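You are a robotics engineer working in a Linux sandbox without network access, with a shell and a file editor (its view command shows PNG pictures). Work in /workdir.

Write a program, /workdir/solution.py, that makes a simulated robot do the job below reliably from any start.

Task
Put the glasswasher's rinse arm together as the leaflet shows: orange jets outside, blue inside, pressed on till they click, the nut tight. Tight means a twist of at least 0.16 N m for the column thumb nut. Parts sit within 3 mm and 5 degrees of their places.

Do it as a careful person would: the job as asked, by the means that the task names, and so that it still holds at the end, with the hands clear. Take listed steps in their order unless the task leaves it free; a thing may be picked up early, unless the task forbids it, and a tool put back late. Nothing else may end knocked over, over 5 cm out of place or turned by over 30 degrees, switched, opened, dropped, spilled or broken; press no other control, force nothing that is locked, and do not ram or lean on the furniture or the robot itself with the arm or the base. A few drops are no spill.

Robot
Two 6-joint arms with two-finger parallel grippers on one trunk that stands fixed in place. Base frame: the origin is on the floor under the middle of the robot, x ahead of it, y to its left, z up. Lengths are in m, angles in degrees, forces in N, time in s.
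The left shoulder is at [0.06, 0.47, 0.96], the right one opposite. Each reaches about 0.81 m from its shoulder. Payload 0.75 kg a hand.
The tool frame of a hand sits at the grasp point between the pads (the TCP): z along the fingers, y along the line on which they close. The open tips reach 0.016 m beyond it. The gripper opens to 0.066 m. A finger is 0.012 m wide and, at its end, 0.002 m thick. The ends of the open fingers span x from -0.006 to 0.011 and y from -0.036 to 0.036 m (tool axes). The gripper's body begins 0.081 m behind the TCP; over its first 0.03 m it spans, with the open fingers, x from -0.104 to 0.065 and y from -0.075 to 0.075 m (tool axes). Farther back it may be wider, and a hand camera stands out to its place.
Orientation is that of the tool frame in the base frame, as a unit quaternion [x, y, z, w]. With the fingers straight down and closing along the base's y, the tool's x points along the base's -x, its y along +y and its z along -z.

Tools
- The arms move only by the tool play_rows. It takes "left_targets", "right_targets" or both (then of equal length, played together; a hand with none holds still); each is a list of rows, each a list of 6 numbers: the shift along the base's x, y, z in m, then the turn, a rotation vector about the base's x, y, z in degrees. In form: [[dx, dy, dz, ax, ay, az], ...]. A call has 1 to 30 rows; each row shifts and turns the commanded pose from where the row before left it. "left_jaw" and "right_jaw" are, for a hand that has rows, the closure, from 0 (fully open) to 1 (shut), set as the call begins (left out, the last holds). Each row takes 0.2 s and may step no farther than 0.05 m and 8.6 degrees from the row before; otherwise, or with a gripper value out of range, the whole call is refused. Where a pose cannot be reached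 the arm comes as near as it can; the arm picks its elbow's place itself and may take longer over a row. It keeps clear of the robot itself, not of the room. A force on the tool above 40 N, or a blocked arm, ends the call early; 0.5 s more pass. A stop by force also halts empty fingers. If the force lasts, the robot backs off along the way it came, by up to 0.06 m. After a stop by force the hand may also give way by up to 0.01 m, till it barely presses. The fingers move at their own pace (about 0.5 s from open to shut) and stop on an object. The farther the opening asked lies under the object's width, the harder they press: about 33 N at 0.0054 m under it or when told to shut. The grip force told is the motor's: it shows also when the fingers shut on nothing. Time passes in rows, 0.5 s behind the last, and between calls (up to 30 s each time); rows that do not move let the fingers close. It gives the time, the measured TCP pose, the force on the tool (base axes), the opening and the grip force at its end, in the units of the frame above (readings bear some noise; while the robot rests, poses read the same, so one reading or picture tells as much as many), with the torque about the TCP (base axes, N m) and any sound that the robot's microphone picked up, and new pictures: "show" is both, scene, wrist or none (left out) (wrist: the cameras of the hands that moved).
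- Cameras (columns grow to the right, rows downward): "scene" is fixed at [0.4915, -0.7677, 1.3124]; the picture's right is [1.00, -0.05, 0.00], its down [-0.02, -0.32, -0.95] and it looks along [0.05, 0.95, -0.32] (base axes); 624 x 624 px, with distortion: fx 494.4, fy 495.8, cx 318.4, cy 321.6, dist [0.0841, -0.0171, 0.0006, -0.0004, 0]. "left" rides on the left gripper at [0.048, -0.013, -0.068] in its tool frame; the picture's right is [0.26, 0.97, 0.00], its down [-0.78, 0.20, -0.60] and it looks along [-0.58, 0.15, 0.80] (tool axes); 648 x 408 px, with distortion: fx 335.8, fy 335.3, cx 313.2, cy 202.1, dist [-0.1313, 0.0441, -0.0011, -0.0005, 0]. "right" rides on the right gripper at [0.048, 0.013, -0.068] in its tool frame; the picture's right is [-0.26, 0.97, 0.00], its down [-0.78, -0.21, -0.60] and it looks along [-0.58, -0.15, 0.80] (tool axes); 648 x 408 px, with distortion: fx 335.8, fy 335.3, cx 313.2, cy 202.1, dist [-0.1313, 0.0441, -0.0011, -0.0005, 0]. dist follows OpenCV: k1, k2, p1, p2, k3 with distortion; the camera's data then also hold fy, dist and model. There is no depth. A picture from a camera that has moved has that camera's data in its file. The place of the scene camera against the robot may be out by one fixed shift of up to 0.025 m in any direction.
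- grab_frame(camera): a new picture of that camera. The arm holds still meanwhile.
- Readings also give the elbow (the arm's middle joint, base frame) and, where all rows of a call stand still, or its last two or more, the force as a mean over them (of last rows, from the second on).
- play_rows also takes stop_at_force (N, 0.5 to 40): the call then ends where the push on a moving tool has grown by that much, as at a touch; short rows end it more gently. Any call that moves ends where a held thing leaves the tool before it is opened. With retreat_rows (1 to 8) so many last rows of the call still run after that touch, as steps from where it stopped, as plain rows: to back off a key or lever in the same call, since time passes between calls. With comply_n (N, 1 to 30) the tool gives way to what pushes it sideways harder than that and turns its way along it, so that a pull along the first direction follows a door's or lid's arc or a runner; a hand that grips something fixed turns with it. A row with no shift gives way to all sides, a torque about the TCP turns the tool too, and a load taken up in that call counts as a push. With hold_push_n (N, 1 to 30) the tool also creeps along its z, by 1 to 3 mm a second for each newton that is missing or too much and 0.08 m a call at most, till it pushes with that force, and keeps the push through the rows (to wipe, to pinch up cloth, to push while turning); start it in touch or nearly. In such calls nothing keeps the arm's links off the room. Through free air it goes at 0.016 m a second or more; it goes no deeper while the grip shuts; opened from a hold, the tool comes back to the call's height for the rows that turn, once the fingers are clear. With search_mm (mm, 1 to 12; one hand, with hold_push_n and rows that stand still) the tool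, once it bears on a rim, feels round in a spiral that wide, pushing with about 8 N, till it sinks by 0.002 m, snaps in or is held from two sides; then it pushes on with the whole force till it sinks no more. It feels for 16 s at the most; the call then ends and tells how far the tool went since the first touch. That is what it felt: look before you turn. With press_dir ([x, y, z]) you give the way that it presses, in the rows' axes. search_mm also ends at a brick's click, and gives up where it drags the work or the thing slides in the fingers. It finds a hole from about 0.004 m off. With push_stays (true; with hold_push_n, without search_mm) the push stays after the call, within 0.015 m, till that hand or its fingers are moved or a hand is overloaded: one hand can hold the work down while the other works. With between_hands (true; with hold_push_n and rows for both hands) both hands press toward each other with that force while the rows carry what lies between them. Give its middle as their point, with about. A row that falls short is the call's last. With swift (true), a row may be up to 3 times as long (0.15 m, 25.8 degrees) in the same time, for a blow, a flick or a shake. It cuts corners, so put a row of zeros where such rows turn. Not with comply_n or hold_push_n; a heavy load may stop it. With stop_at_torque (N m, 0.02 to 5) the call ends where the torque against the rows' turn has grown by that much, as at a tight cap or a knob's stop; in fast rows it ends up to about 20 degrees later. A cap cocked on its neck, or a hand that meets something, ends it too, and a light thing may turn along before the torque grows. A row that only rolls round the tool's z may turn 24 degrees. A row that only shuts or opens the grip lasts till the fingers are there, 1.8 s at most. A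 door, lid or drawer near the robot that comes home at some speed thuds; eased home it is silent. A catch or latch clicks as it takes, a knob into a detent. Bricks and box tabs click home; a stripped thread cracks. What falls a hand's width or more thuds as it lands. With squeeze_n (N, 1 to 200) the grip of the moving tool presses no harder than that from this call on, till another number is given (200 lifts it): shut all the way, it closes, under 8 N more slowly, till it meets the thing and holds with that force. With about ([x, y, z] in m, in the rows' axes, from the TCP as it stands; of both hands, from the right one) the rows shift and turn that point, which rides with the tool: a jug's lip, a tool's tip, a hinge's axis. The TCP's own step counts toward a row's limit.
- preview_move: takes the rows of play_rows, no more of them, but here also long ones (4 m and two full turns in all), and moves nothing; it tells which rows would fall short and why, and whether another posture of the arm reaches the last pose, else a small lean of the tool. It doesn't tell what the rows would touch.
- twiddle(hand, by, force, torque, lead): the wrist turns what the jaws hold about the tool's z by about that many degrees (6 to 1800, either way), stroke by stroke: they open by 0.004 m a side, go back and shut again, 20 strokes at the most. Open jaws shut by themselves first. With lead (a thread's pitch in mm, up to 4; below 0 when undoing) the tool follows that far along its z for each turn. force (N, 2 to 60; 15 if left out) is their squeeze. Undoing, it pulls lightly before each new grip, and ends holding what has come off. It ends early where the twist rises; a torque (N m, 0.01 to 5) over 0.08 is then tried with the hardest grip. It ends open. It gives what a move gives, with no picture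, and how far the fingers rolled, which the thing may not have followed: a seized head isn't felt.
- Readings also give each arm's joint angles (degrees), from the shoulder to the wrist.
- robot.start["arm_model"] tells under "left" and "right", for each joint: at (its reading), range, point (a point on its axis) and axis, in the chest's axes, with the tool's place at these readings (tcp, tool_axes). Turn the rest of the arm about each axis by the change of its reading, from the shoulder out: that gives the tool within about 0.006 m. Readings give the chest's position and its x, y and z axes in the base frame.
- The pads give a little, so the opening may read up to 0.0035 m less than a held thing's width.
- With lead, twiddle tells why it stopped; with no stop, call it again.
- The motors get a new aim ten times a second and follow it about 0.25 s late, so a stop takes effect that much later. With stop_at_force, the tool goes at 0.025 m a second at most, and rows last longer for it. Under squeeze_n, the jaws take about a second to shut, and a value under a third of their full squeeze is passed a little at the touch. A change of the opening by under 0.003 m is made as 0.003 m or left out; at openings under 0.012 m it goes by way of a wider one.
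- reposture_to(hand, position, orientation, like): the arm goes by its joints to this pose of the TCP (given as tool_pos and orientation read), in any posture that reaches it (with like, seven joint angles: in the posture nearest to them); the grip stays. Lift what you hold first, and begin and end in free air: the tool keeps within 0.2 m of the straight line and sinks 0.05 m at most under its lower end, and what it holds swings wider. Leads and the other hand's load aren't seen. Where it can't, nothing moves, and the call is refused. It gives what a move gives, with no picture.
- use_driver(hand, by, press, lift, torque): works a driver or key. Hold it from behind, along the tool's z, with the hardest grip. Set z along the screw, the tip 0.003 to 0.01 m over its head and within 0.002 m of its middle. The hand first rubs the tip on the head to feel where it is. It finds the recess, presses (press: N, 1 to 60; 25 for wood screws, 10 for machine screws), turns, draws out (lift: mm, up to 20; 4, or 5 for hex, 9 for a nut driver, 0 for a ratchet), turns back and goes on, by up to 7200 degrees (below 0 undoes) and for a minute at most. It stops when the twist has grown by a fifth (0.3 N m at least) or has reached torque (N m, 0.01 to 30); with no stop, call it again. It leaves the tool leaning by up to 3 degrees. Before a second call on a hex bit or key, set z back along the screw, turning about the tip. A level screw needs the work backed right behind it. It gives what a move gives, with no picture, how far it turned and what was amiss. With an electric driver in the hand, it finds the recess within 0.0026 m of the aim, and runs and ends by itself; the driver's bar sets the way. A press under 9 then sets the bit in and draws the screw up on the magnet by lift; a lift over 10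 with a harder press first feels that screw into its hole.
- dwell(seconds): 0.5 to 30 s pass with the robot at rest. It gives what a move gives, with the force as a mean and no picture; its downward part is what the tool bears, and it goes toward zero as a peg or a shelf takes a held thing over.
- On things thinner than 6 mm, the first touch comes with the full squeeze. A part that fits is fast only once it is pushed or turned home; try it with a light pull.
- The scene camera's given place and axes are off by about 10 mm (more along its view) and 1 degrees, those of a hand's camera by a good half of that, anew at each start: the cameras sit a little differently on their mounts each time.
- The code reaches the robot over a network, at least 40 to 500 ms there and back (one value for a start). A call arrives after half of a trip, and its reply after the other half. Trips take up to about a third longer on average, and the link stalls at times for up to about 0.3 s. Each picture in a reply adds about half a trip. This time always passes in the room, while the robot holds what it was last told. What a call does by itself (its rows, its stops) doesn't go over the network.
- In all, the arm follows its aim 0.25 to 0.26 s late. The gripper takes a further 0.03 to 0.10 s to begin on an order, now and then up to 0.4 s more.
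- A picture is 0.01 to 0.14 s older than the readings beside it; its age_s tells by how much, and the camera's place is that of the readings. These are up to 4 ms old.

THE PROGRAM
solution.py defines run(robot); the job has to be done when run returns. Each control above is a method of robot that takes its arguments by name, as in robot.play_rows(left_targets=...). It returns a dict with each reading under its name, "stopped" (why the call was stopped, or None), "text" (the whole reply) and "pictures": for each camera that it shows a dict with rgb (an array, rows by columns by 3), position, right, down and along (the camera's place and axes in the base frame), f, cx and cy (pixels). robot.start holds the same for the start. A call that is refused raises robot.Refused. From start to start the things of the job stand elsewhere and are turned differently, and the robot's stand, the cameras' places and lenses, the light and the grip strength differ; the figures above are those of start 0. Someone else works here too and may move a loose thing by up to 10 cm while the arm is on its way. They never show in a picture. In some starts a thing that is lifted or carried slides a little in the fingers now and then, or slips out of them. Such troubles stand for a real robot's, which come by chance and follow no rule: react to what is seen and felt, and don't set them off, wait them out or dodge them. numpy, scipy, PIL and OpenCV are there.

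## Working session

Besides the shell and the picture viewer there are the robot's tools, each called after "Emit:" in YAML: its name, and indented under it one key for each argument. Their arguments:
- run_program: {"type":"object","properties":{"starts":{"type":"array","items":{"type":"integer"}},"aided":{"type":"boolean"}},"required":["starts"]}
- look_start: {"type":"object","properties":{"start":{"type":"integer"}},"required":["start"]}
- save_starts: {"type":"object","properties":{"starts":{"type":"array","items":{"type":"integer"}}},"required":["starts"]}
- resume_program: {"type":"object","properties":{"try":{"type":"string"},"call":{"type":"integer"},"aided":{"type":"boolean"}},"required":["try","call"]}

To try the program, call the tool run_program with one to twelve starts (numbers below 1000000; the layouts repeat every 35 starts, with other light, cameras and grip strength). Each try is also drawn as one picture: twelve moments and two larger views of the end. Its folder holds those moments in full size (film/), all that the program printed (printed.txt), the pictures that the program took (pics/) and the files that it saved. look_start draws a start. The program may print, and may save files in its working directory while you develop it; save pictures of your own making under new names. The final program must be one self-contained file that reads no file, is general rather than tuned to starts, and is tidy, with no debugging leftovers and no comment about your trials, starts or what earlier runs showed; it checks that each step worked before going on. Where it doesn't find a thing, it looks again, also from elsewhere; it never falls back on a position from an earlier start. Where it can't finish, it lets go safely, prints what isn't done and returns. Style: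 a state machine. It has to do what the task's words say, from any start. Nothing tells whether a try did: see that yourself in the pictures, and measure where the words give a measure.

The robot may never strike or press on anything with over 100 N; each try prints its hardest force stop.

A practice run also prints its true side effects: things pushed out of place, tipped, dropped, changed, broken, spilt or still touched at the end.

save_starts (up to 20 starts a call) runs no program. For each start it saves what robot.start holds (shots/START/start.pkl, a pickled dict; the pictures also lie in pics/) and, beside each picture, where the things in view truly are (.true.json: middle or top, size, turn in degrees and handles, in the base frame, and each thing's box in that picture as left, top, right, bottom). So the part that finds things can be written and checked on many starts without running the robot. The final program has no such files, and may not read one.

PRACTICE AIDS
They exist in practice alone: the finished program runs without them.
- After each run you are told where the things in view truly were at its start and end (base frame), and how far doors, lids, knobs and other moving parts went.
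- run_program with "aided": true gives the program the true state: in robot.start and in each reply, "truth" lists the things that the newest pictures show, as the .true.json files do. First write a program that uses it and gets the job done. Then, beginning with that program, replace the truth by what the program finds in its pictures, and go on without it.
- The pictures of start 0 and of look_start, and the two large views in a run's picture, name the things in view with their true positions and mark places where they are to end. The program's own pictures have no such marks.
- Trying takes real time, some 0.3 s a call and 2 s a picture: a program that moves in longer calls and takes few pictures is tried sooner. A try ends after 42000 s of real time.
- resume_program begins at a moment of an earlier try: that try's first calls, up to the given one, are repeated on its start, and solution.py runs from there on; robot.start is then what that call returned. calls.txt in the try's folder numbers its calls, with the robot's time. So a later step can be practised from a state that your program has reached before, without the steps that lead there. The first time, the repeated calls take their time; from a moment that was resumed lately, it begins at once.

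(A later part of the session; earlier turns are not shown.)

```bash
cd /workdir && cat src/90_job*
```

```text
# ------------------------------------------------------------------ the job

PECKS = np.array([(0, 0, 0), (0, 0, 0), (1.3, 0, 0), (-1.3, 0, 0), (0, 1.3, 0), (0, -1.3, 0)]) * MM
STIRS = (1.2 * MM, 2.2 * MM)
ARM_PLAY = 1.5 * DEG
TIGHT_TWIST = 0.26
MOST_SETBACKS = 8
MOST_STEPS = 500


def aligned(tool, hold, axis, place):
    """The tool's pose, turned as little as need be, that has the held part at a place and along an axis."""
    axes = turn_onto((tool @ hold)[:3, 2], axis) @ tool[:3, :3]
    return frame(axes, place - axes @ hold[:3, 3])


def squared(shape, hold):
    """A part's pose in the tool frame, once the closing pads have brought it to the middle and squared it up."""
    axis = hold[:3, 2]
    axes = turn_onto(axis, axis * ([0, 1, 0] if abs(axis[1]) > 0.7 else [1, 0, 1])) @ hold[:3, :3]
    middle = UP * 0.016 * (shape is ARM)
    hold = frame(axes, carry(hold, middle) * [1, 0, 1] - axes @ middle)
    return hold @ FLIP if GRIPS[shape].flips and hold[2, 2] > 0 else hold


def fit_to_mount(load):
    """Whether a part is held so that it can go onto its seat, the fingertips staying clear of what is under it."""
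    shape, hold = load.part.shape, load.hold
    tips = carry(inverse(hold), np.vstack(both_fingers(FINGER_TIP, load.opening)))
    if shape is NUT and abs(hold[0, 3]) > 2.2 * MM:
        return False
    return bool(GRIPS[shape].mountable(hold, (4 if shape is NUT else 8) * DEG)) and tips[:, 2].min() > shape.low - 2 * MM


class Job(Mover):
    """The state machine. Each state is a method that returns the next state, or None at the end."""

    def __init__(self, robot):
        super().__init__(Rig(robot))
        self.part = self.hand = self.planner = self.choice = None
        self.surveys = self.inspections = 0

    # ---- getting to know the place

    def survey(self):
        """Both cameras look over the board; their pictures calibrate the arms and show where the parts lie."""
        self.surveys += 1
        if self.surveys > 3:
            return self.finish
        views = []
        for hand in self.hands:
            self.rig.take_command(hand)
        for pair in SURVEY:
            tools = [frame(attitude(*np.radians(p[3:])), p[:3] + UP * 0.01 * (self.surveys - 1)) for p in pair]
            goals = {hand: hand.joints_for(tool) for hand, tool in zip(self.hands, tools)}
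            paths = {hand: hand.path_by_joints(q) for hand, q in goals.items() if not np.isnan(q).any()}
            if paths and self.rig.follow(paths, rest=2, look=True):
                views += [self.rig.view(hand) for hand in paths]
        misfit, matches = calibrate(self.hands, views) if len(views) >= 12 else (math.inf, 0)
        board = Board.find(views) if misfit < 2.5 and matches > 100 else None
        if board is None:
            for hand in self.hands:
                hand.set_errors(np.zeros(15))
            return self.survey
        scene = self.scene = Scene(self.hands, board)
        for part in sorted(scene.parts, key=lambda part: -part.shape.radius * (part.shape is not NUT)):
            find_again(part, views, scene)
        scene.lay_ground(clutter_heights(views, board, scene.things()))
        return self.choose

    def choose(self):
        """Turns to the next part in the leaflet's order; of two jets alike, to the easier one."""
        scene = self.scene
        todo = [part for part in scene.parts if not part.done]
        if not todo:
            return self.inspect
        loose = [part for part in todo if part.name == todo[0].name and not part.mounted]
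        found = [part for part in loose if part.pose is not None]
        self.part = (found + loose + todo)[0]
        if len(found) > 1:
            self.part = min(found, key=lambda part: scene.planner(part).pick(part.pose, roughly=True).cost)
        if self.part.mounted:
            return self.verify
        if self.part.pose is None:
            return self.seek
        return self.stand_column if self.part is scene.column else self.look_closely

    def look_at(self, point, distance, earlier=(), hands=None, near=None):
        """A view of a point by an empty hand, in a list; an empty list if there is no way to see it."""
        obstacles, eyes = self.scene.obstacles(), [view.eye for view in earlier]
        empty = [hand for hand in self.hands if not hand.load]
        hand, q = look_pose(hands or empty, obstacles, point, distance, eyes, near)
        if hand is None:
            hand, q = look_pose(empty, obstacles, point, distance + 0.05, eyes)
        if hand is None:
            return []
        self.hand = hand
        return [self.travel(hand, q, look=True, opening=FULL_OPENING)]

    def seek(self):
        """Looks for a part that isn't where it was: round that place first, then all over the board and beside it."""
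        part, scene = self.part, self.scene
        sweep = carry(scene.board.pose, [(x, y, 0) for x in (-0.28, -0.14, 0, 0.14, 0.3) for y in (-0.12, 0.06)])
        if part.pose is not None:
            last = part.pose[:3, 3] * [1, 1, 0] + UP * BOARD
            sweep = [last, last, last] + sorted(sweep, key=lambda point: np.linalg.norm(point - last))
        part.pose, views = None, []
        for point in sweep:
            views += self.look_at(point, WIDE, views)
            if views and find_again(part, views[-4:], scene):
                return self.choose
        part.setbacks += 2
        raise Setback(f'the {part.name} is nowhere to be seen')

    def look_closely(self):
        part, scene = self.part, self.scene
        choice = scene.planner(part, roughly=True).pick(part.pose, roughly=True)
        near = choice.hand.joints_for(hover_over(choice.tool)) if np.isfinite(choice.cost) else None
        views = self.look_at(middle_of(part), CLOSE, hands=None if near is None else [choice.hand], near=near)
        if not (views and find_again(part, views, scene)):
            views += self.look_at(middle_of(part), CLOSE + 0.03, views)
            if not (views and find_again(part, views, scene)):
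                return self.seek
        return self.pick

    # ---- taking and carrying

    def grasp(self, choice):
        """Closes the fingers on the current part; False if it isn't as expected from near."""
        part, hand = self.part, choice.hand
        self.hand = hand
        view = self.travel(hand, hand.joints_for(hover_over(choice.tool)), look=True, opening=choice.opening)
        fit = fit_from_near(part, view, self.scene)
        if fit.score < 0.45:
            return False
        tool = fit.pose @ inverse(part.pose) @ choice.tool
        part.pose = fit.pose
        point = choice.hold[:3, 3] * (part.shape not in (ARM, COLUMN))
        self.glide(hand, shifted(tool, UP * 9 * MM))
        self.settle(hand, shifted(tool, UP * 9 * MM), 1.5 * MM, point, 3 * MM)
        self.glide(hand, tool, 0.025, free=False)
        self.settle(hand, tool, 0.8 * MM, point, 1.6 * MM, 3)
        hold = inverse(hand.pose) @ part.pose
        self.set_jaws(hand, 0)
        if abs(hand.opening - choice.width + 1.2 * MM) > 2.2 * MM:
            raise Setback(f'the fingers missed the {part.name}')
        if part.shape is not COLUMN:
            hand.load = Load(part, squared(part.shape, hold), hand.opening)
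        return True

    def release(self, opening, rise):
        """Lets go and draws the hand up; returns its view from there."""
        hand = self.hand
        hand.load = None
        self.set_jaws(hand, opening)
        return self.follow(hand, hand.path_up(rise), look=True)

    def stand_column(self):
        """The column is too heavy to lift. If it overhangs the board or stands too far off, it is slid."""
        column, scene = self.part, self.scene
        views = self.look_at(middle_of(column), CLOSE + 0.04, hands=self.hands[:1])
        if not (views and find_again(column, views, scene)):
            return self.seek
        stand = scene.best_stand()
        shift = (stand - column.pose[:3, 3]) * [1, 1, 0]
        if np.linalg.norm(shift) < 12 * MM or column.moves >= 3:
            column.pose = frame(None, column.pose[:3, 3])
            column.done = True
            return self.choose
        column.moves += 1
        choice = plan_slide(self.hands, scene.obstacles(column), column.pose, shift)
        if not np.isfinite(choice.cost) or not self.grasp(choice):
            raise Setback('the column could not be gripped')
        hand = self.hand
        upright = frame(turn_onto(column.pose[:3, 2], UP) @ column.pose[:3, :3], stand)
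        goal = upright @ inverse(column.pose) @ hand.pose
        self.drag(hand, goal, 9 * unit(shift) + 4 * UP)
        self.relax(hand)
        column.pose = frame(None, stand + (hand.pose - goal)[:3, 3] * [1, 1, 0])
        self.release(choice.opening + 0.01, 0.06)
        return self.stand_column

    def pick(self):
        part = self.part
        self.planner = self.scene.planner(part)
        choice = self.planner.pick(part.pose)
        if not np.isfinite(choice.cost):
            raise Setback(f'no hand can take the {part.name} where it lies')
        if not self.grasp(choice):
            raise Setback(f'the {part.name} is not where it was')
        hand = self.hand
        self.glide(hand, shifted(hand.pose, UP * 10 * MM))
        fit_in_hand(hand.load, self.glide(hand, hover_over(choice.tool), look=True))
        return self.carry

    def carry(self):
        """Decides, by how the part lies in the hand, whether it goes onto its seat or is laid down first."""
        part, load = self.part, self.hand.load
        self.choice = self.planner.place(self.hand, load.hold, load.opening + 1.2 * MM, fit_to_mount(load))
        if self.choice is None or not np.isfinite(self.choice.cost):
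            raise Setback(f'there is no place to bring the {part.name}')
        if self.choice.seat is None:
            return self.lay_down
        return {JET: self.set_jet, NUT: self.set_nut}.get(part.shape, self.thread_on)

    def lay_down(self):
        part, hand, choice = self.part, self.hand, self.choice
        stage, load = choice.tool @ choice.hold, hand.load
        fit_in_hand(load, self.travel(hand, hand.joints_for(hover_over(choice.tool)), look=True))
        tool = aligned(choice.tool, load.hold, stage[:3, 2], stage[:3, 3])
        self.glide(hand, shifted(tool, UP * 9 * MM))
        self.lower(hand, tool, (3 * MM, -1.5 * MM), load.hold[:3, 3])
        part.pose = plain(part.shape, self.scene.board.rest(part.shape, hand.pose @ load.hold))
        self.release(choice.opening + 4 * MM, 0.035)
        part.moves += 1
        if part.moves > 3:
            raise Setback(f'the {part.name} keeps lying awkwardly')
        return self.look_closely if self.scene.column.done else self.choose

    def look_over_seat(self, tool, seat):
        """Holds the part beside and above its seat and brings both up to date.

        Returns the view, and the state to go on with if the part can't be mounted as planned.
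        """
        part, hand, scene = self.part, self.hand, self.scene
        view = self.travel(hand, hand.joints_for(seat.lookout(hand, tool, part.shape)), look=True)
        fit_in_hand(hand.load, view)
        if not fit_assembly(view, scene):
            return view, self.find_seat
        pose = tool @ hand.load.hold
        astray = np.linalg.norm((pose - scene.seat_of(part.shape, seat.spigot))[:2, 3])
        if astray < 15 * MM and fit_to_mount(hand.load) and tilt_of(pose) < 12 * DEG:
            return view, None
        return view, self.replan

    def replan(self):
        self.part.plans += 1
        if self.part.plans % 3 == 0:
            raise Setback(f'the {self.part.name} does not line up with its seat')
        self.planner = self.scene.planner(self.part)
        return self.carry

    def find_seat(self):
        """Looks for the column with the other hand, since it isn't seen where it was."""
        scene, holder, views = self.scene, self.hand, []
        bare = len(scene.stack()) == 1
        while not views or not (find_again(scene.column, views, scene) if bare else fit_assembly(views[-1], scene, 0.11)):
            view = self.look_at(middle_of(scene.column), WIDE, views) if len(views) < 3 else []
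            if not view:
                raise Setback('the column is not where it was')
            views += view
        self.hand = holder
        if bare and np.linalg.norm((scene.best_stand() - scene.column.pose[:3, 3])[:2]) > 20 * MM:
            scene.column.done, scene.column.moves = False, 0
            return self.put_aside
        return self.replan

    # ---- mounting

    def thread_on(self):
        """Slides the ring, the arm or the collar down the column."""
        part, hand, choice = self.part, self.hand, self.choice
        _, instead = self.look_over_seat(choice.tool, choice.seat)
        if instead:
            return instead
        hold, slide = hand.load.hold, choice.seat.slide
        point = hold[:3, 3]
        tool = aligned(choice.tool, hold, UP, self.scene.seat_of(part.shape)[:3, 3])
        self.glide(hand, shifted(tool, UP * (slide + 7 * MM)))
        self.settle(hand, shifted(tool, UP * (slide + 7 * MM)), 1 * MM, point, 3 * MM)
        heights = np.r_[np.arange(slide - 7 * MM, 3 * MM, -8 * MM), -1 * MM]
        if self.lower(hand, tool, heights, point, STIRS) > max(slide - 19 * MM, 4.5 * MM):
            self.glide(hand, shifted(tool, UP * (slide + 10 * MM)), free=False)
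            raise Setback(f'the {part.name} caught on the stud')
        self.relax(hand)
        part.pose = hand.pose @ hold
        self.scene.mount(part)
        return functools.partial(self.verify, self.release(choice.opening, 0.045))

    def set_jet(self):
        """Puts a jet over its spigot and presses it on."""
        part, hand, scene, choice = self.part, self.hand, self.scene, self.choice
        x, tool, seat = choice.seat.spigot, choice.tool, choice.seat
        for attempt, peck in enumerate(PECKS):
            view, instead = self.look_over_seat(tool, seat)
            if instead:
                return instead
            sighted = sight_spigot(view, scene, x)
            place = scene.seat_of(JET, x)[:3, 3] if sighted is None else sighted
            hold, outward = hand.load.hold, level(scene.yaw) * np.sign(x)
            point = hold[:3, 3]
            tool = aligned(tool, hold, UP + outward * ARM_PLAY, place + outward * 0.4 * MM + peck)
            if sighted is None and attempt == 0:
                continue
            above = shifted(tool, UP * (seat.slide + 6 * MM))
            self.glide(hand, shifted(above, UP * 6 * MM))
            self.glide(hand, above, 0.025)
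            self.settle(hand, above, 0.6 * MM, point, 3 * MM)
            sunk = -abs(x) * ARM_PLAY
            heights = np.arange(seat.slide - 3 * MM, sunk - 8 * MM, -4 * MM)
            if self.lower(hand, tool, heights, point) < sunk + 5 * MM:
                scene.mount(part, x)
                self.press([hand])
                return functools.partial(self.verify, self.release(choice.opening, 0.03))
            self.glide(hand, shifted(above, UP * 6 * MM), free=False)
        raise Setback(f'the {part.name} would not go over its spigot')

    def press(self, hands):
        """Presses ever harder on the jets in these hands, till they have clicked or the column begins to tip."""
        loose, clicks = [hand.load.part for hand in hands if not hand.load.part.clicked], self.rig.clicks
        starts = {hand: hand.q + hand.middle + hand.sense * LAG_HALF_BAND for hand in hands}
        lopsided = abs(sum(hand.load.part.spigot for hand in hands)) > 0.1
        heights = []
        try:
            for force in range(9, 34, 3):
                self.send_both({hand: [start + self.pushing(hand, -force * UP, hand.load.hold[:3, 3])]
                                for hand, start in starts.items()}, rest=2)
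                heights.append([(hand.pose @ hand.load.hold)[2, 3] for hand in hands])
                sunk = np.subtract(heights[0], heights[-1]).max()
                if self.rig.clicks - clicks >= len(loose) or sunk > (2 if lopsided else 7) * MM or \
                        max(np.linalg.norm(hand.force) for hand in hands) > 34:
                    break
            self.send_both({hand: [start] for hand, start in starts.items()})
            self.send_both({hand: [hand.q + hand.middle] for hand in hands})
        finally:
            for jet in loose[:self.rig.clicks - clicks]:
                jet.clicked = True

    def press_home(self):
        """Takes the two jets of one colour, one in each hand, and presses on both at once, which keeps the column level."""
        scene, loose = self.scene, self.part
        jets = [part for part in scene.parts if part.name == loose.name]
        choices = plan_pair(self.hands, scene.obstacles(*jets), [jet.pose for jet in jets])
        if choices is None:
            raise Setback(f'the hands cannot take both {loose.name}s')
        for index, choice in choices.items():
            self.part = jets[index]
            self.part.done = False
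            if not self.grasp(choice):
                raise Setback(f'the {loose.name} is not where it was')
        self.press(self.hands)
        for choice in choices.values():
            self.hand = choice.hand
            self.release(choice.opening, 0.03)
        scene.restack()
        if not all(jet.clicked for jet in jets):
            raise Setback(f'the {loose.name} has not clicked')
        return self.choose

    def set_nut(self):
        """Sets the nut on the stud and gives it its first turn before letting go."""
        part, hand, choice = self.part, self.hand, self.choice
        for peck in PECKS:
            _, instead = self.look_over_seat(choice.tool, choice.seat)
            if instead:
                return instead
            point, slide = hand.load.hold[:3, 3], choice.seat.slide
            axes = attitude(heading(-choice.tool[:3, 0]))
            tool = frame(axes, self.scene.seat_of(NUT)[:3, 3] + 0.8 * peck - axes @ point)
            above = shifted(tool, UP * (slide + 5 * MM))
            self.glide(hand, shifted(above, UP * 6 * MM))
            self.glide(hand, above, 0.025)
            self.settle(hand, above, 0.5 * MM, point)
            if self.lower(hand, tool, np.array([2, -2, -5]) * MM, point) < 2.5 * MM:
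                self.roll(hand, STROKE[1])
                self.relax(hand)
                before = hand.pose
                self.glide(hand, shifted(before, UP * 6 * MM), 0.025, free=False)
                if hand.pose[2, 3] < before[2, 3] + 3 * MM:
                    self.relax(hand)
                    part.turned = STROKE[1] - STROKE[0]
                    self.scene.mount(part)
                    part.pose = plain(NUT, hand.pose @ hand.load.hold)
                    hand.load = None
                    return self.screw_nut
            self.follow(hand, hand.path_up(above[2, 3] + 8 * MM - hand.pose[2, 3]), free=False)
        raise Setback('the thumb nut would not start on its thread')

    def regrip_nut(self, squeeze, push):
        """Opens, rolls back and grips the nut anew from straight above; returns the command without the push."""
        nut, hand = self.part, self.hand
        self.set_jaws(hand, 0.043)
        view = self.roll(hand, STROKE[0], look=True)
        fit = Fit(NUT, nut.pose, freedom(1.5 * MM, rise=0.7 * MM), [view], reaches=(8, 5, 3, 3))
        if fit.score < 0.4:
            raise Setback('the thumb nut is not where it was')
        nut.pose = fit.pose
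        self.settle(hand, frame(attitude(heading(-hand.pose[:3, 0])), nut.pose[:3, 3] + UP * 5 * MM), 0.8 * MM, slack=2 * MM)
        self.set_jaws(hand, 0, squeeze)
        if abs(hand.opening - 0.0286) > 2.5 * MM:
            raise Setback('the fingers missed the thumb nut')
        free = hand.command.copy()
        self.send(hand, [free + self.pushing(hand, -push * UP)])
        return free

    def screw_nut(self):
        """Runs the nut down stroke by stroke; near its seat in short turns, till the twist says that it is tight."""
        nut, hand = self.part, self.hand
        idle, rising = [], False
        while not nut.clicked:
            travel = nut.turned / (2 * math.pi) * THREAD_PITCH
            if travel > NUT_TRAVEL + 5 * MM:
                nut.turned = 0
                raise Setback('the thumb nut does not come tight')
            far = travel < NUT_TRAVEL - 4 * MM
            free = self.regrip_nut(*((15, 4) if far else (200, 10)))
            start = hand.q[5]
            while hand.command[5] < STROKE[1] - DEG and not nut.clicked:
                self.roll(hand, min(STROKE[1], hand.command[5] + (110 if far else 7 if rising else 20) * DEG))
                twist = -hand.torques[5] - min(np.median(idle + [0.05]), 0.12)
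                if twist > 0.75 * TIGHT_TWIST:
                    self.send(hand, [])
                    twist = (twist - hand.torques[5] - min(np.median(idle + [0.05]), 0.12)) / 2
                rising |= twist > 0.08 and not far
                idle += [] if rising else [-hand.torques[5]]
                nut.clicked = twist > TIGHT_TWIST
            nut.turned += hand.q[5] - start
            nut.pose = shifted(nut.pose, -UP * THREAD_PITCH * (hand.q[5] - start) / (2 * math.pi))
            self.send(hand, [np.r_[free[:5], hand.q[5]]])
        return functools.partial(self.verify, self.release(0.05, 0.04))

    # ---- checking

    def verify(self, view=None):
        """Makes sure that the part is on its seat; takes it as loose again if it isn't seen there from any side."""
        part, scene = self.part, self.scene
        views, located = [view] if view else [], False
        for attempt in range(4):
            if attempt or not views:
                views += self.look_at(middle_of(part), CLOSE + 0.02 * attempt, views)
            if not views or not fit_assembly(views[-1], scene):
                continue
            located = True
            if seen_in_place(part, views[-1], scene):
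                if part.shape is NUT and not part.clicked:
                    return self.reach_nut
                if part.shape is JET and not part.clicked:
                    both = all(other.mounted for other in scene.parts if other.name == part.name)
                    return self.press_home if both else self.choose
                part.done = True
                for hand in self.hands:
                    hand.shunned.clear()
                return self.choose
        if located or not part.clicked:
            part.mounted, part.clicked, part.turned = False, False, 0
        raise Setback(f'the {part.name} is not seen on its seat')

    def reach_nut(self):
        """Comes back over a nut that is on its thread but not yet tight."""
        nut = self.part
        tools = np.array([frame(attitude(yaw), nut.pose[:3, 3] + UP * 0.04) for yaw in TURNS])
        options = [(hand, q) for hand in self.hands for q in hand.joints_for(tools) if not np.isnan(q).any()]
        if not options:
            raise Setback('no hand can turn the thumb nut')
        hand, q = min(options, key=lambda option: abs(option[1][5] - STROKE[0]) + posture_costs(option[1]))
        self.hand = hand
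        fit_assembly(self.travel(hand, q, look=True, opening=0.05), self.scene)
        self.glide(hand, frame(hand.pose_at(q)[:3, :3], nut.pose[:3, 3] + UP * 7 * MM), 0.04)
        return self.screw_nut

    def inspect(self):
        """A last look at the whole: whatever is missing from it is taken up again."""
        scene = self.scene
        self.inspections += 1
        doubted = [part for part in scene.parts if part.shape in (JET, NUT)]
        for view in self.look_at(middle_of(scene.arm), WIDE):
            if fit_assembly(view, scene):
                doubted = [part for part in doubted if not seen_in_place(part, view, scene)]
        if not doubted or self.inspections > 2:
            return self.finish
        for part in doubted:
            part.done = False
        return self.choose

    def recover(self, setback):
        """Gets the hand into free air and goes on from what is then known, or gives up on a part that keeps failing."""
        print(f'Setback: {setback}.')
        part, scene = self.part, self.scene
        part.setbacks += 1
        for hand in self.hands:
            if hand is self.hand or hand.tied:
                hand.shunned.append(hand.q)
                if hand.tied or (hand.load and hand.opening < hand.load.opening - 4 * MM):
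                    self.lose_load(hand)
                self.draw_off(hand)
        holder = next((hand for hand in self.hands if hand.load), None)
        if holder:
            self.hand = holder
            return self.put_aside if part.setbacks % 2 == 0 or part.setbacks >= MOST_SETBACKS else self.carry
        if part.pose is not None and part not in scene.stack():
            part.pose = plain(part.shape, scene.board.rest(part.shape, part.pose))
        return self.finish if part.setbacks >= MOST_SETBACKS else self.choose

    def lose_load(self, hand):
        """Notes where the part left the hand. Right over a seat, it may well have landed on that."""
        part = hand.load.part
        if not part.mounted:
            part.pose = hand.pose @ hand.load.hold
            for seat in self.scene.seats(part):
                if np.linalg.norm((seat.pose - part.pose)[:2, 3]) < 8 * MM:
                    self.scene.mount(part, seat.spigot)
        hand.load = None

    def put_aside(self):
        """Lays the load down, so that it can be taken anew."""
        load, scene = self.hand.load, self.scene
        self.planner = scene.planner(self.part, roughly=True)
        self.choice = self.planner.place(self.hand, load.hold, load.opening + 1.2 * MM, may_mount=False)
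        if self.choice is None or not np.isfinite(self.choice.cost) or self.part.setbacks > MOST_SETBACKS + 1:
            return self.finish
        return self.lay_down

    def finish(self):
        """Lets go of what is held, takes both hands clear and says what isn't done."""
        if self.scene is None:
            print('Not done: the parts board was not found, so nothing is put together.')
            return None
        for hand in self.hands:
            for move in (self.set_down, self.park):
                try:
                    move(hand)
                except Setback as setback:
                    print(f'While clearing off: {setback}.')
        missing = [part.name for part in self.scene.parts if not part.done]
        print('Not done: ' + ', '.join(missing) + '.' if missing else 'The rinse arm is put together.')
        return None


def run(robot):
    job = Job(robot)
    state = job.survey
    for _ in range(MOST_STEPS):
        try:
            state = state()
        except Setback as setback:
            state = functools.partial(job.recover, setback)
        if state is None:
            return
    job.finish()
```

```bash
cd /workdir && cat src/80_moving* src/85_seeing*
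```

```text
# ------------------------------------------------------------------ moving a hand

PARKS = {side: frame(attitude(0), [0.3, shoulder[1], 1.157]) for side, shoulder in SHOULDERS.items()}


class Setback(Exception):
    """A step didn't work out; the job goes on from a safe place."""


class Load:
    """A part in a hand: its pose in the tool frame as it was taken and as last seen, and the opening that holds it."""

    def __init__(self, part, hold, opening):
        self.part, self.taken, self.hold, self.opening = part, hold, hold, opening

    @property
    def points(self):
        skin = self.part.shape.skin
        return carry(self.hold, skin[::len(skin) // 150 + 1])


class Mover:
    """The moves that the job is made of. Each raises Setback if it is stopped or the load slips out."""

    def __init__(self, rig):
        self.rig, self.hands = rig, list(rig.hands.values())
        self.scene = None

    def outcome(self, hand, done, look):
        if hand.load and hand.opening < hand.load.opening - 4 * MM:
            raise Setback(f'the {hand.load.part.name} slipped out of the {hand.side} hand')
        if not done:
            raise Setback(f"the {hand.side} hand's move ended early ({self.rig.reply.get('stopped') or 'out of reach'})")
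        return self.rig.view(hand) if look else None

    def follow(self, hand, path, look=False, opening=None, free=True):
        done = self.rig.follow({hand: path}, free, openings=None if opening is None else {hand: opening},
                               rest=2 * look, look=look)
        return self.outcome(hand, done, look)

    def send(self, hand, commands, look=False, rest=1):
        return self.outcome(hand, self.rig.play({hand: commands}, rest=rest + look, look=look), look)

    def send_both(self, commands, rest=1):
        done = self.rig.play(commands, rest=rest)
        for hand in commands:
            self.outcome(hand, done, False)

    def set_jaws(self, hand, opening, squeeze=200, look=False):
        done = self.rig.play({hand: []}, {hand: opening}, rest=3, look=look, squeeze_n=squeeze)
        return self.outcome(hand, done, look)

    def straight(self, hand, tool, speed):
        path = hand.path_straight(tool, speed=speed)
        if path is None:
            raise Setback(f'a pose is out of reach of the {hand.side} hand')
        return path

    def glide(self, hand, tool, speed=0.06, look=False, free=True):
        """Moves the tool straight to a pose."""
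        return self.follow(hand, self.straight(hand, tool, speed), look, free=free)

    def drag(self, hand, tool, force):
        """Moves the tool straight to a pose against a resistance that takes this force."""
        commands = hand.commands_along(self.straight(hand, tool, 0.025))
        shares = np.minimum(1, np.arange(1, len(commands) + 1) / 3)[:, None]
        self.send(hand, list(commands + shares * self.pushing(hand, force)), rest=2)

    def travel(self, hand, goal, look=False, opening=None):
        """Takes a hand to joint readings by a free way. The other hand is parked, unless it holds a mounted part."""
        if np.isnan(goal).any():
            raise Setback(f'a pose is out of reach of the {hand.side} hand')
        for other in self.hands:
            if other is not hand and not other.tied:
                self.park(other)
        return self.take_route(hand, goal, look, opening)

    def park(self, hand):
        if np.linalg.norm((hand.pose - PARKS[hand.side])[:3, 3]) > 0.03:
            self.take_route(hand, hand.joints_for(PARKS[hand.side]))

    def take_route(self, hand, goal, look=False, opening=None):
        obstacles = self.scene.obstacles(hand.load and hand.load.part)
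        for other in self.hands:
            if other.tied:
                obstacles = obstacles.with_arm(other.side, other.q)
        corners = find_route(hand, goal, obstacles, max(hand.opening, opening or 0), hand.load and hand.load.points)
        if corners is None:
            raise Setback(f'the {hand.side} hand has no free way')
        path = []
        for start, corner in zip([hand.q] + corners, corners):
            path += path[-1:] + hand.path_by_joints(corner, start)
        return self.follow(hand, path, look, opening)

    def draw_off(self, hand):
        """Takes a hand straight up from wherever it has stopped, opening it a little if it is empty."""
        if not hand.load:
            self.rig.play({hand: []}, {hand: min(FULL_OPENING, hand.opening + 0.012)}, rest=2, squeeze_n=200)
        rise = max(0.015, 1.02 - hand.pose[2, 3]) + (0.02 if hand.load else 0)
        self.rig.follow({hand: hand.path_up(rise)}, free=False)
        self.rig.take_command(hand)

    def set_down(self, hand):
        """Lowers what a hand holds till it rests on something, and lets go of it there."""
        if hand.load:
            try:
                self.lower(hand, hand.pose, np.arange(0, -0.3, -0.008), (0, 0, 0))
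            finally:
                hand.load = None
                self.draw_off(hand)

    def settle(self, hand, tool, tolerance, point=(0, 0, 0), slack=2.5 * MM, tries=4):
        """Corrects the command till a point of the tool is where it would be at a pose, with some slack in height."""
        for _ in range(tries):
            error = carry(hand.pose, point) - carry(tool, point)
            goal = hand.joints_for(shifted(tool, UP * np.clip(error[2], -0.7 * slack, 0.7 * slack)))
            if np.isnan(goal).any() or (math.hypot(*error[:2]) < tolerance and abs(error[2]) < slack):
                break
            self.send(hand, [hand.command + 0.9 * (goal - hand.q)])

    def lower(self, hand, tool, heights, point, stirs=()):
        """Takes a point of the tool down through heights above its place at a pose, till it is held up.

        There it stirs round in circles of the given radii, to get past. Returns the height that it has come to.
        """
        def reached():
            return (carry(hand.pose, point) - carry(tool, point))[2]

        for height in heights:
            self.glide(hand, shifted(tool, UP * height), 0.025, free=False)
            for radius in stirs:
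                if reached() > height + 4 * MM:
                    self.stir(hand, shifted(tool, UP * max(reached() - 12 * MM, -6 * MM)), radius)
            if reached() > height + 4 * MM:
                break
        return reached()

    def stir(self, hand, tool, radius):
        offsets = [0 * UP] + [radius * level(a) for a in np.radians(np.arange(0, 361, 45))] + [0 * UP]
        path = hand.joints_for(np.array([shifted(tool, offset) for offset in offsets]))
        if not np.isnan(path).any():
            self.follow(hand, list(path), free=False)

    def pushing(self, hand, force, point=(0, 0, 0)):
        """What to add to the command for the soft arm to push with a force at a point of the tool."""
        return LAG_PER_TORQUE * (jacobian(hand.side, hand.q, point)[:3].T @ force)

    def relax(self, hand):
        """Takes the push off a hand that bears on something."""
        self.send(hand, [hand.q + hand.middle])

    def roll(self, hand, angle, look=False):
        """Turns the last joint alone, to an angle."""
        steps = max(1, math.ceil(abs(angle - hand.command[5]) / (22 * DEG)))
        angles = np.linspace(hand.command[5], angle, steps + 1)[1:]
        return self.send(hand, [np.r_[hand.command[:5], a] for a in angles], look)


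# ------------------------------------------------------------------ keeping track of the parts

SURVEY = [((0.38, 0.42, 1.07, 20, -5, -10), (0.30, 0.04, 1.07, -30, -15, 15)),
          ((0.46, 0.34, 1.07, 50, -20, -15), (0.42, -0.04, 1.07, 0, 10, 15)),
          ((0.46, 0.22, 1.07, 80, -5, -15), (0.42, -0.20, 1.10, -40, 0, 5)),
          ((0.52, 0.28, 1.10, -20, 10, 5), (0.46, -0.16, 1.07, 60, -5, -15)),
          ((0.38, 0.32, 1.10, -10, -15, -15), (0.34, -0.14, 1.07, 60, -10, 0)),
          ((0.46, 0.28, 1.10, -90, -20, 15), (0.36, -0.26, 1.07, 100, -20, -5)),
          ((0.38, 0.08, 1.07, -70, 10, 5), (0.52, -0.32, 1.07, 50, -10, -5)),
          ((0.38, 0.14, 1.07, -10, -15, -5), (0.36, -0.30, 1.07, 20, -10, 15))]
CLOSE, WIDE = 0.16, 0.25


def plain(shape, pose):
    """The pose without a round part's turn about its own axis, and with a washer's upper face up."""
    if shape is ARM:
        return pose
    axis = pose[:3, 2] * (-1 if GRIPS[shape].flips and pose[2, 2] < 0 else 1)
    return frame(lying(angle_between(axis, UP), heading(axis)), pose[:3, 3])


def middle_of(part):
    return carry(part.pose, UP * (0.016 if part.shape in (ARM, COLUMN) else 0))


def colour_share(part, pose, views):
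    """How much of a part's place in the pictures has its colour."""
    masks = [(part.shape.draw(np.zeros_like(view.hidden), pose, view) > 0) & (view.hidden == 0) for view in views]
    return sum(np.isin(v.colours[m], part.colours).sum() for v, m in zip(views, masks)) / (sum(map(np.sum, masks)) + 1)


def convincing(part, fit):
    return fit is not None and fit.score > SURE[part.shape] and colour_share(part, fit.pose, fit.views) > 0.2


def find_again(part, views, scene):
    """Brings a loose part's pose up to date, looking where it was and then wherever the views reach."""
    others, fit = scene.things(part), None
    if part.pose is not None:
        guess = slide(part.shape, part.pose, views, 12 * MM, others)[0]
        fit = rested_fit(part.shape, guess, views, scene.board, others)
        if part.shape in (JET, NUT) or not convincing(part, fit):
            rival = recognise(part.shape, guess[:3, 3], heading(guess[:3, 0]), views, scene.board, others)
            fit = rival if rival and rival.score > fit.score + 0.02 else fit
    if not convincing(part, fit):
        fit = next(iter(search(part.shape, part.colours, views, scene.board, others)), None)
    if convincing(part, fit):
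        part.pose = plain(part.shape, fit.pose)
    return convincing(part, fit)


def fit_from_near(part, view, scene):
    """The fit of a loose part just ahead of the fingers."""
    others = scene.things(part)
    leaning = abs(math.sin(2 * tilt_of(part.pose))) > 0.05
    free = freedom(3 * MM, 3 * DEG * leaning, 8 * DEG, 2.5 * MM)
    guesses = [slide(part.shape, shifted(part.pose, UP * z * MM), [view], 9 * MM, others) for z in (-3, 0, 3)]
    return Fit(part.shape, max(guesses, key=lambda guess: guess[1])[0], free, [view], others, (6, 4, 3, 3))


def fit_in_hand(load, view):
    """Brings the pose of a held part up to date; it may have slid or turned between the pads."""
    shape, axes, taken = load.part.shape, view.tool[:3, :3], view.tool @ load.taken
    free = np.kron(np.eye(2), axes) * [1.5 * MM, 0.4 * MM, 1.5 * MM, 0.7 * DEG, 2.5 * DEG, 0.7 * DEG]
    pitches, twists = (0, -10, 10, -20, 20, -35, 35), (0,)
    if shape is ARM:
        free = np.c_[free, np.r_[0, 0, 0, taken[:3, 2] * 2 * DEG]]
        pitches, twists = (0, -4, 4, -8, 8, -14, 14, -22, 22), (0, -4, 4, -9, 9)
    fit = Fit(shape, taken, free, [view], reaches=(6, 4, 3, 3))
    turned = [nudged(taken @ frame(rot_z(twist * DEG)), np.r_[0, 0, 0, axes[:, 1] * pitch * DEG])
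              for pitch in pitches for twist in twists]
    guesses = [slide(shape, guess, [view], 11 * MM, plane=axes.T[::2]) for guess in turned]
    slid = Fit(shape, max(guesses, key=lambda guess: guess[1])[0], 2 * free, [view], reaches=(6, 4, 3, 3))
    if slid.score > fit.score + 0.1:
        fit, load.taken = slid, inverse(view.tool) @ slid.pose
    load.hold = inverse(view.tool) @ fit.pose
    load.part.pose = fit.pose
    return fit


def fit_assembly(view, scene, radius=35 * MM):
    """Brings the column's place and the yaw of the rinse arm, which spins on it, up to date."""
    shape, others = scene.assembly(), scene.things(*scene.stack())
    last = scene.board.rest(COLUMN, frame(rot_z(scene.yaw), scene.column.pose[:3, 3]))
    free = freedom(2 * MM, 0.4 * DEG, 2 * DEG * scene.arm.mounted, 1 * MM)

    def fit_round(pose, sweep, reach):
        turns = np.radians(np.arange(-sweep, sweep + 1, 3)) if scene.arm.mounted else [0]
        guesses = [slide(shape, pose @ frame(rot_z(turn)), [view], reach, others) for turn in turns]
        return Fit(shape, max(guesses, key=lambda guess: guess[1])[0], free, [view], others, (8, 6, 4, 3, 3))

    fit = fit_round(last, 6, 9 * MM)
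    if fit.score < 0.55:
        for pose in (last, slide(COLUMN, last, [view], radius, others)[0]):
            fit = max(fit, fit_round(pose, 90, 5 * MM), key=lambda fit: fit.score * fit.count ** 0.3)
    if fit.score < 0.42 or fit.count < 60:
        return False
    scene.column.pose = frame(None, carry(fit.pose, UP * 0.9 * STUD_TOP) - UP * 0.9 * STUD_TOP)
    scene.yaw = heading(fit.pose[:3, 0])
    scene.restack()
    return True


def black_hole(view, point, hidden):
    """The pixel of the small black hole that lies near a point; None if none is seen there."""
    uv, scale = view.project(point), view.focal[0] / np.linalg.norm(point - view.eye)
    size = 2 * round(8 * MM * scale) + 1
    if not view.inside(uv, 6):
        return None
    light = cv2.getRectSubPix(view.rgb.max(2), (size, size), tuple(uv), patchType=cv2.CV_32F)
    around = cv2.morphologyEx(light, cv2.MORPH_CLOSE, cv2.getStructuringElement(cv2.MORPH_ELLIPSE, (size // 3 | 1,) * 2))
    dark = 1 - (light + 10) / (around + 10)
    offsets = np.dstack(np.meshgrid(*[np.arange(size) - size // 2] * 2))
    near = np.linalg.norm(offsets, axis=2) < 3.5 * MM * scale
    blob = cv2.GaussianBlur(dark, (0, 0), 0.7 * MM * scale) * near
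    peak = offsets.reshape(-1, 2)[blob.argmax()]
    within = np.linalg.norm(offsets - peak, axis=2) < 2.2 * MM * scale
    if blob.max() < 0.2 or sample(hidden, uv + offsets[within]).any():
        return None
    weights = np.clip(dark[within] - 0.4 * blob.max(), 0, 0.4 * blob.max())
    return uv + weights @ offsets[within] / weights.sum()


def sight_spigot(view, scene, spigot):
    """Where a jet belongs, by the black holes of the spigots and mounted jets; None if this spigot's isn't seen."""
    arm, taken = scene.arm.pose, [part.spigot for part in scene.stack()]
    hidden = covered(view, [(shape, pose) for shape, pose in scene.things(*scene.stack()) if pose[2, 3] > arm[2, 3]], 0)
    holes = {x: np.array([x, 0, SEAT_HEIGHTS[JET] + JET.high if x in taken else ARM.high]) for x in SPIGOTS}
    seen = {x: black_hole(view, carry(arm, hole), hidden) for x, hole in holes.items()}
    seen = {x: uv for x, uv in seen.items() if uv is not None}
    if spigot not in seen:
        return None
    free = freedom(1 * MM, 0.3 * DEG, 0.7 * DEG, 1 * MM)

    def misfits(steps):
        pose = nudged(arm, free @ steps)
        return np.r_[np.ravel([view.project(carry(pose, holes[x])) - uv for x, uv in seen.items()]) / 0.5, steps]

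    pose = nudged(arm, free @ least_squares(misfits, np.zeros(free.shape[1]), loss='soft_l1').x)
    return view.on_plane([seen[spigot]], carry(pose, holes[spigot])[2])[0] + UP * (SEAT_HEIGHTS[JET] - ARM.high)


def seen_in_place(part, view, scene):
    """Whether a view shows a mounted part where it belongs."""
    others = scene.things(part)
    guess = slide(part.shape, part.pose, [view], 3 * MM, others)[0]
    fit = Fit(part.shape, guess, freedom(1.5 * MM, 2 * DEG, rise=2 * MM), [view], others, (5, 3, 3))
    return fit.score > 0.45 and colour_share(part, fit.pose, [view]) > 0.2
```

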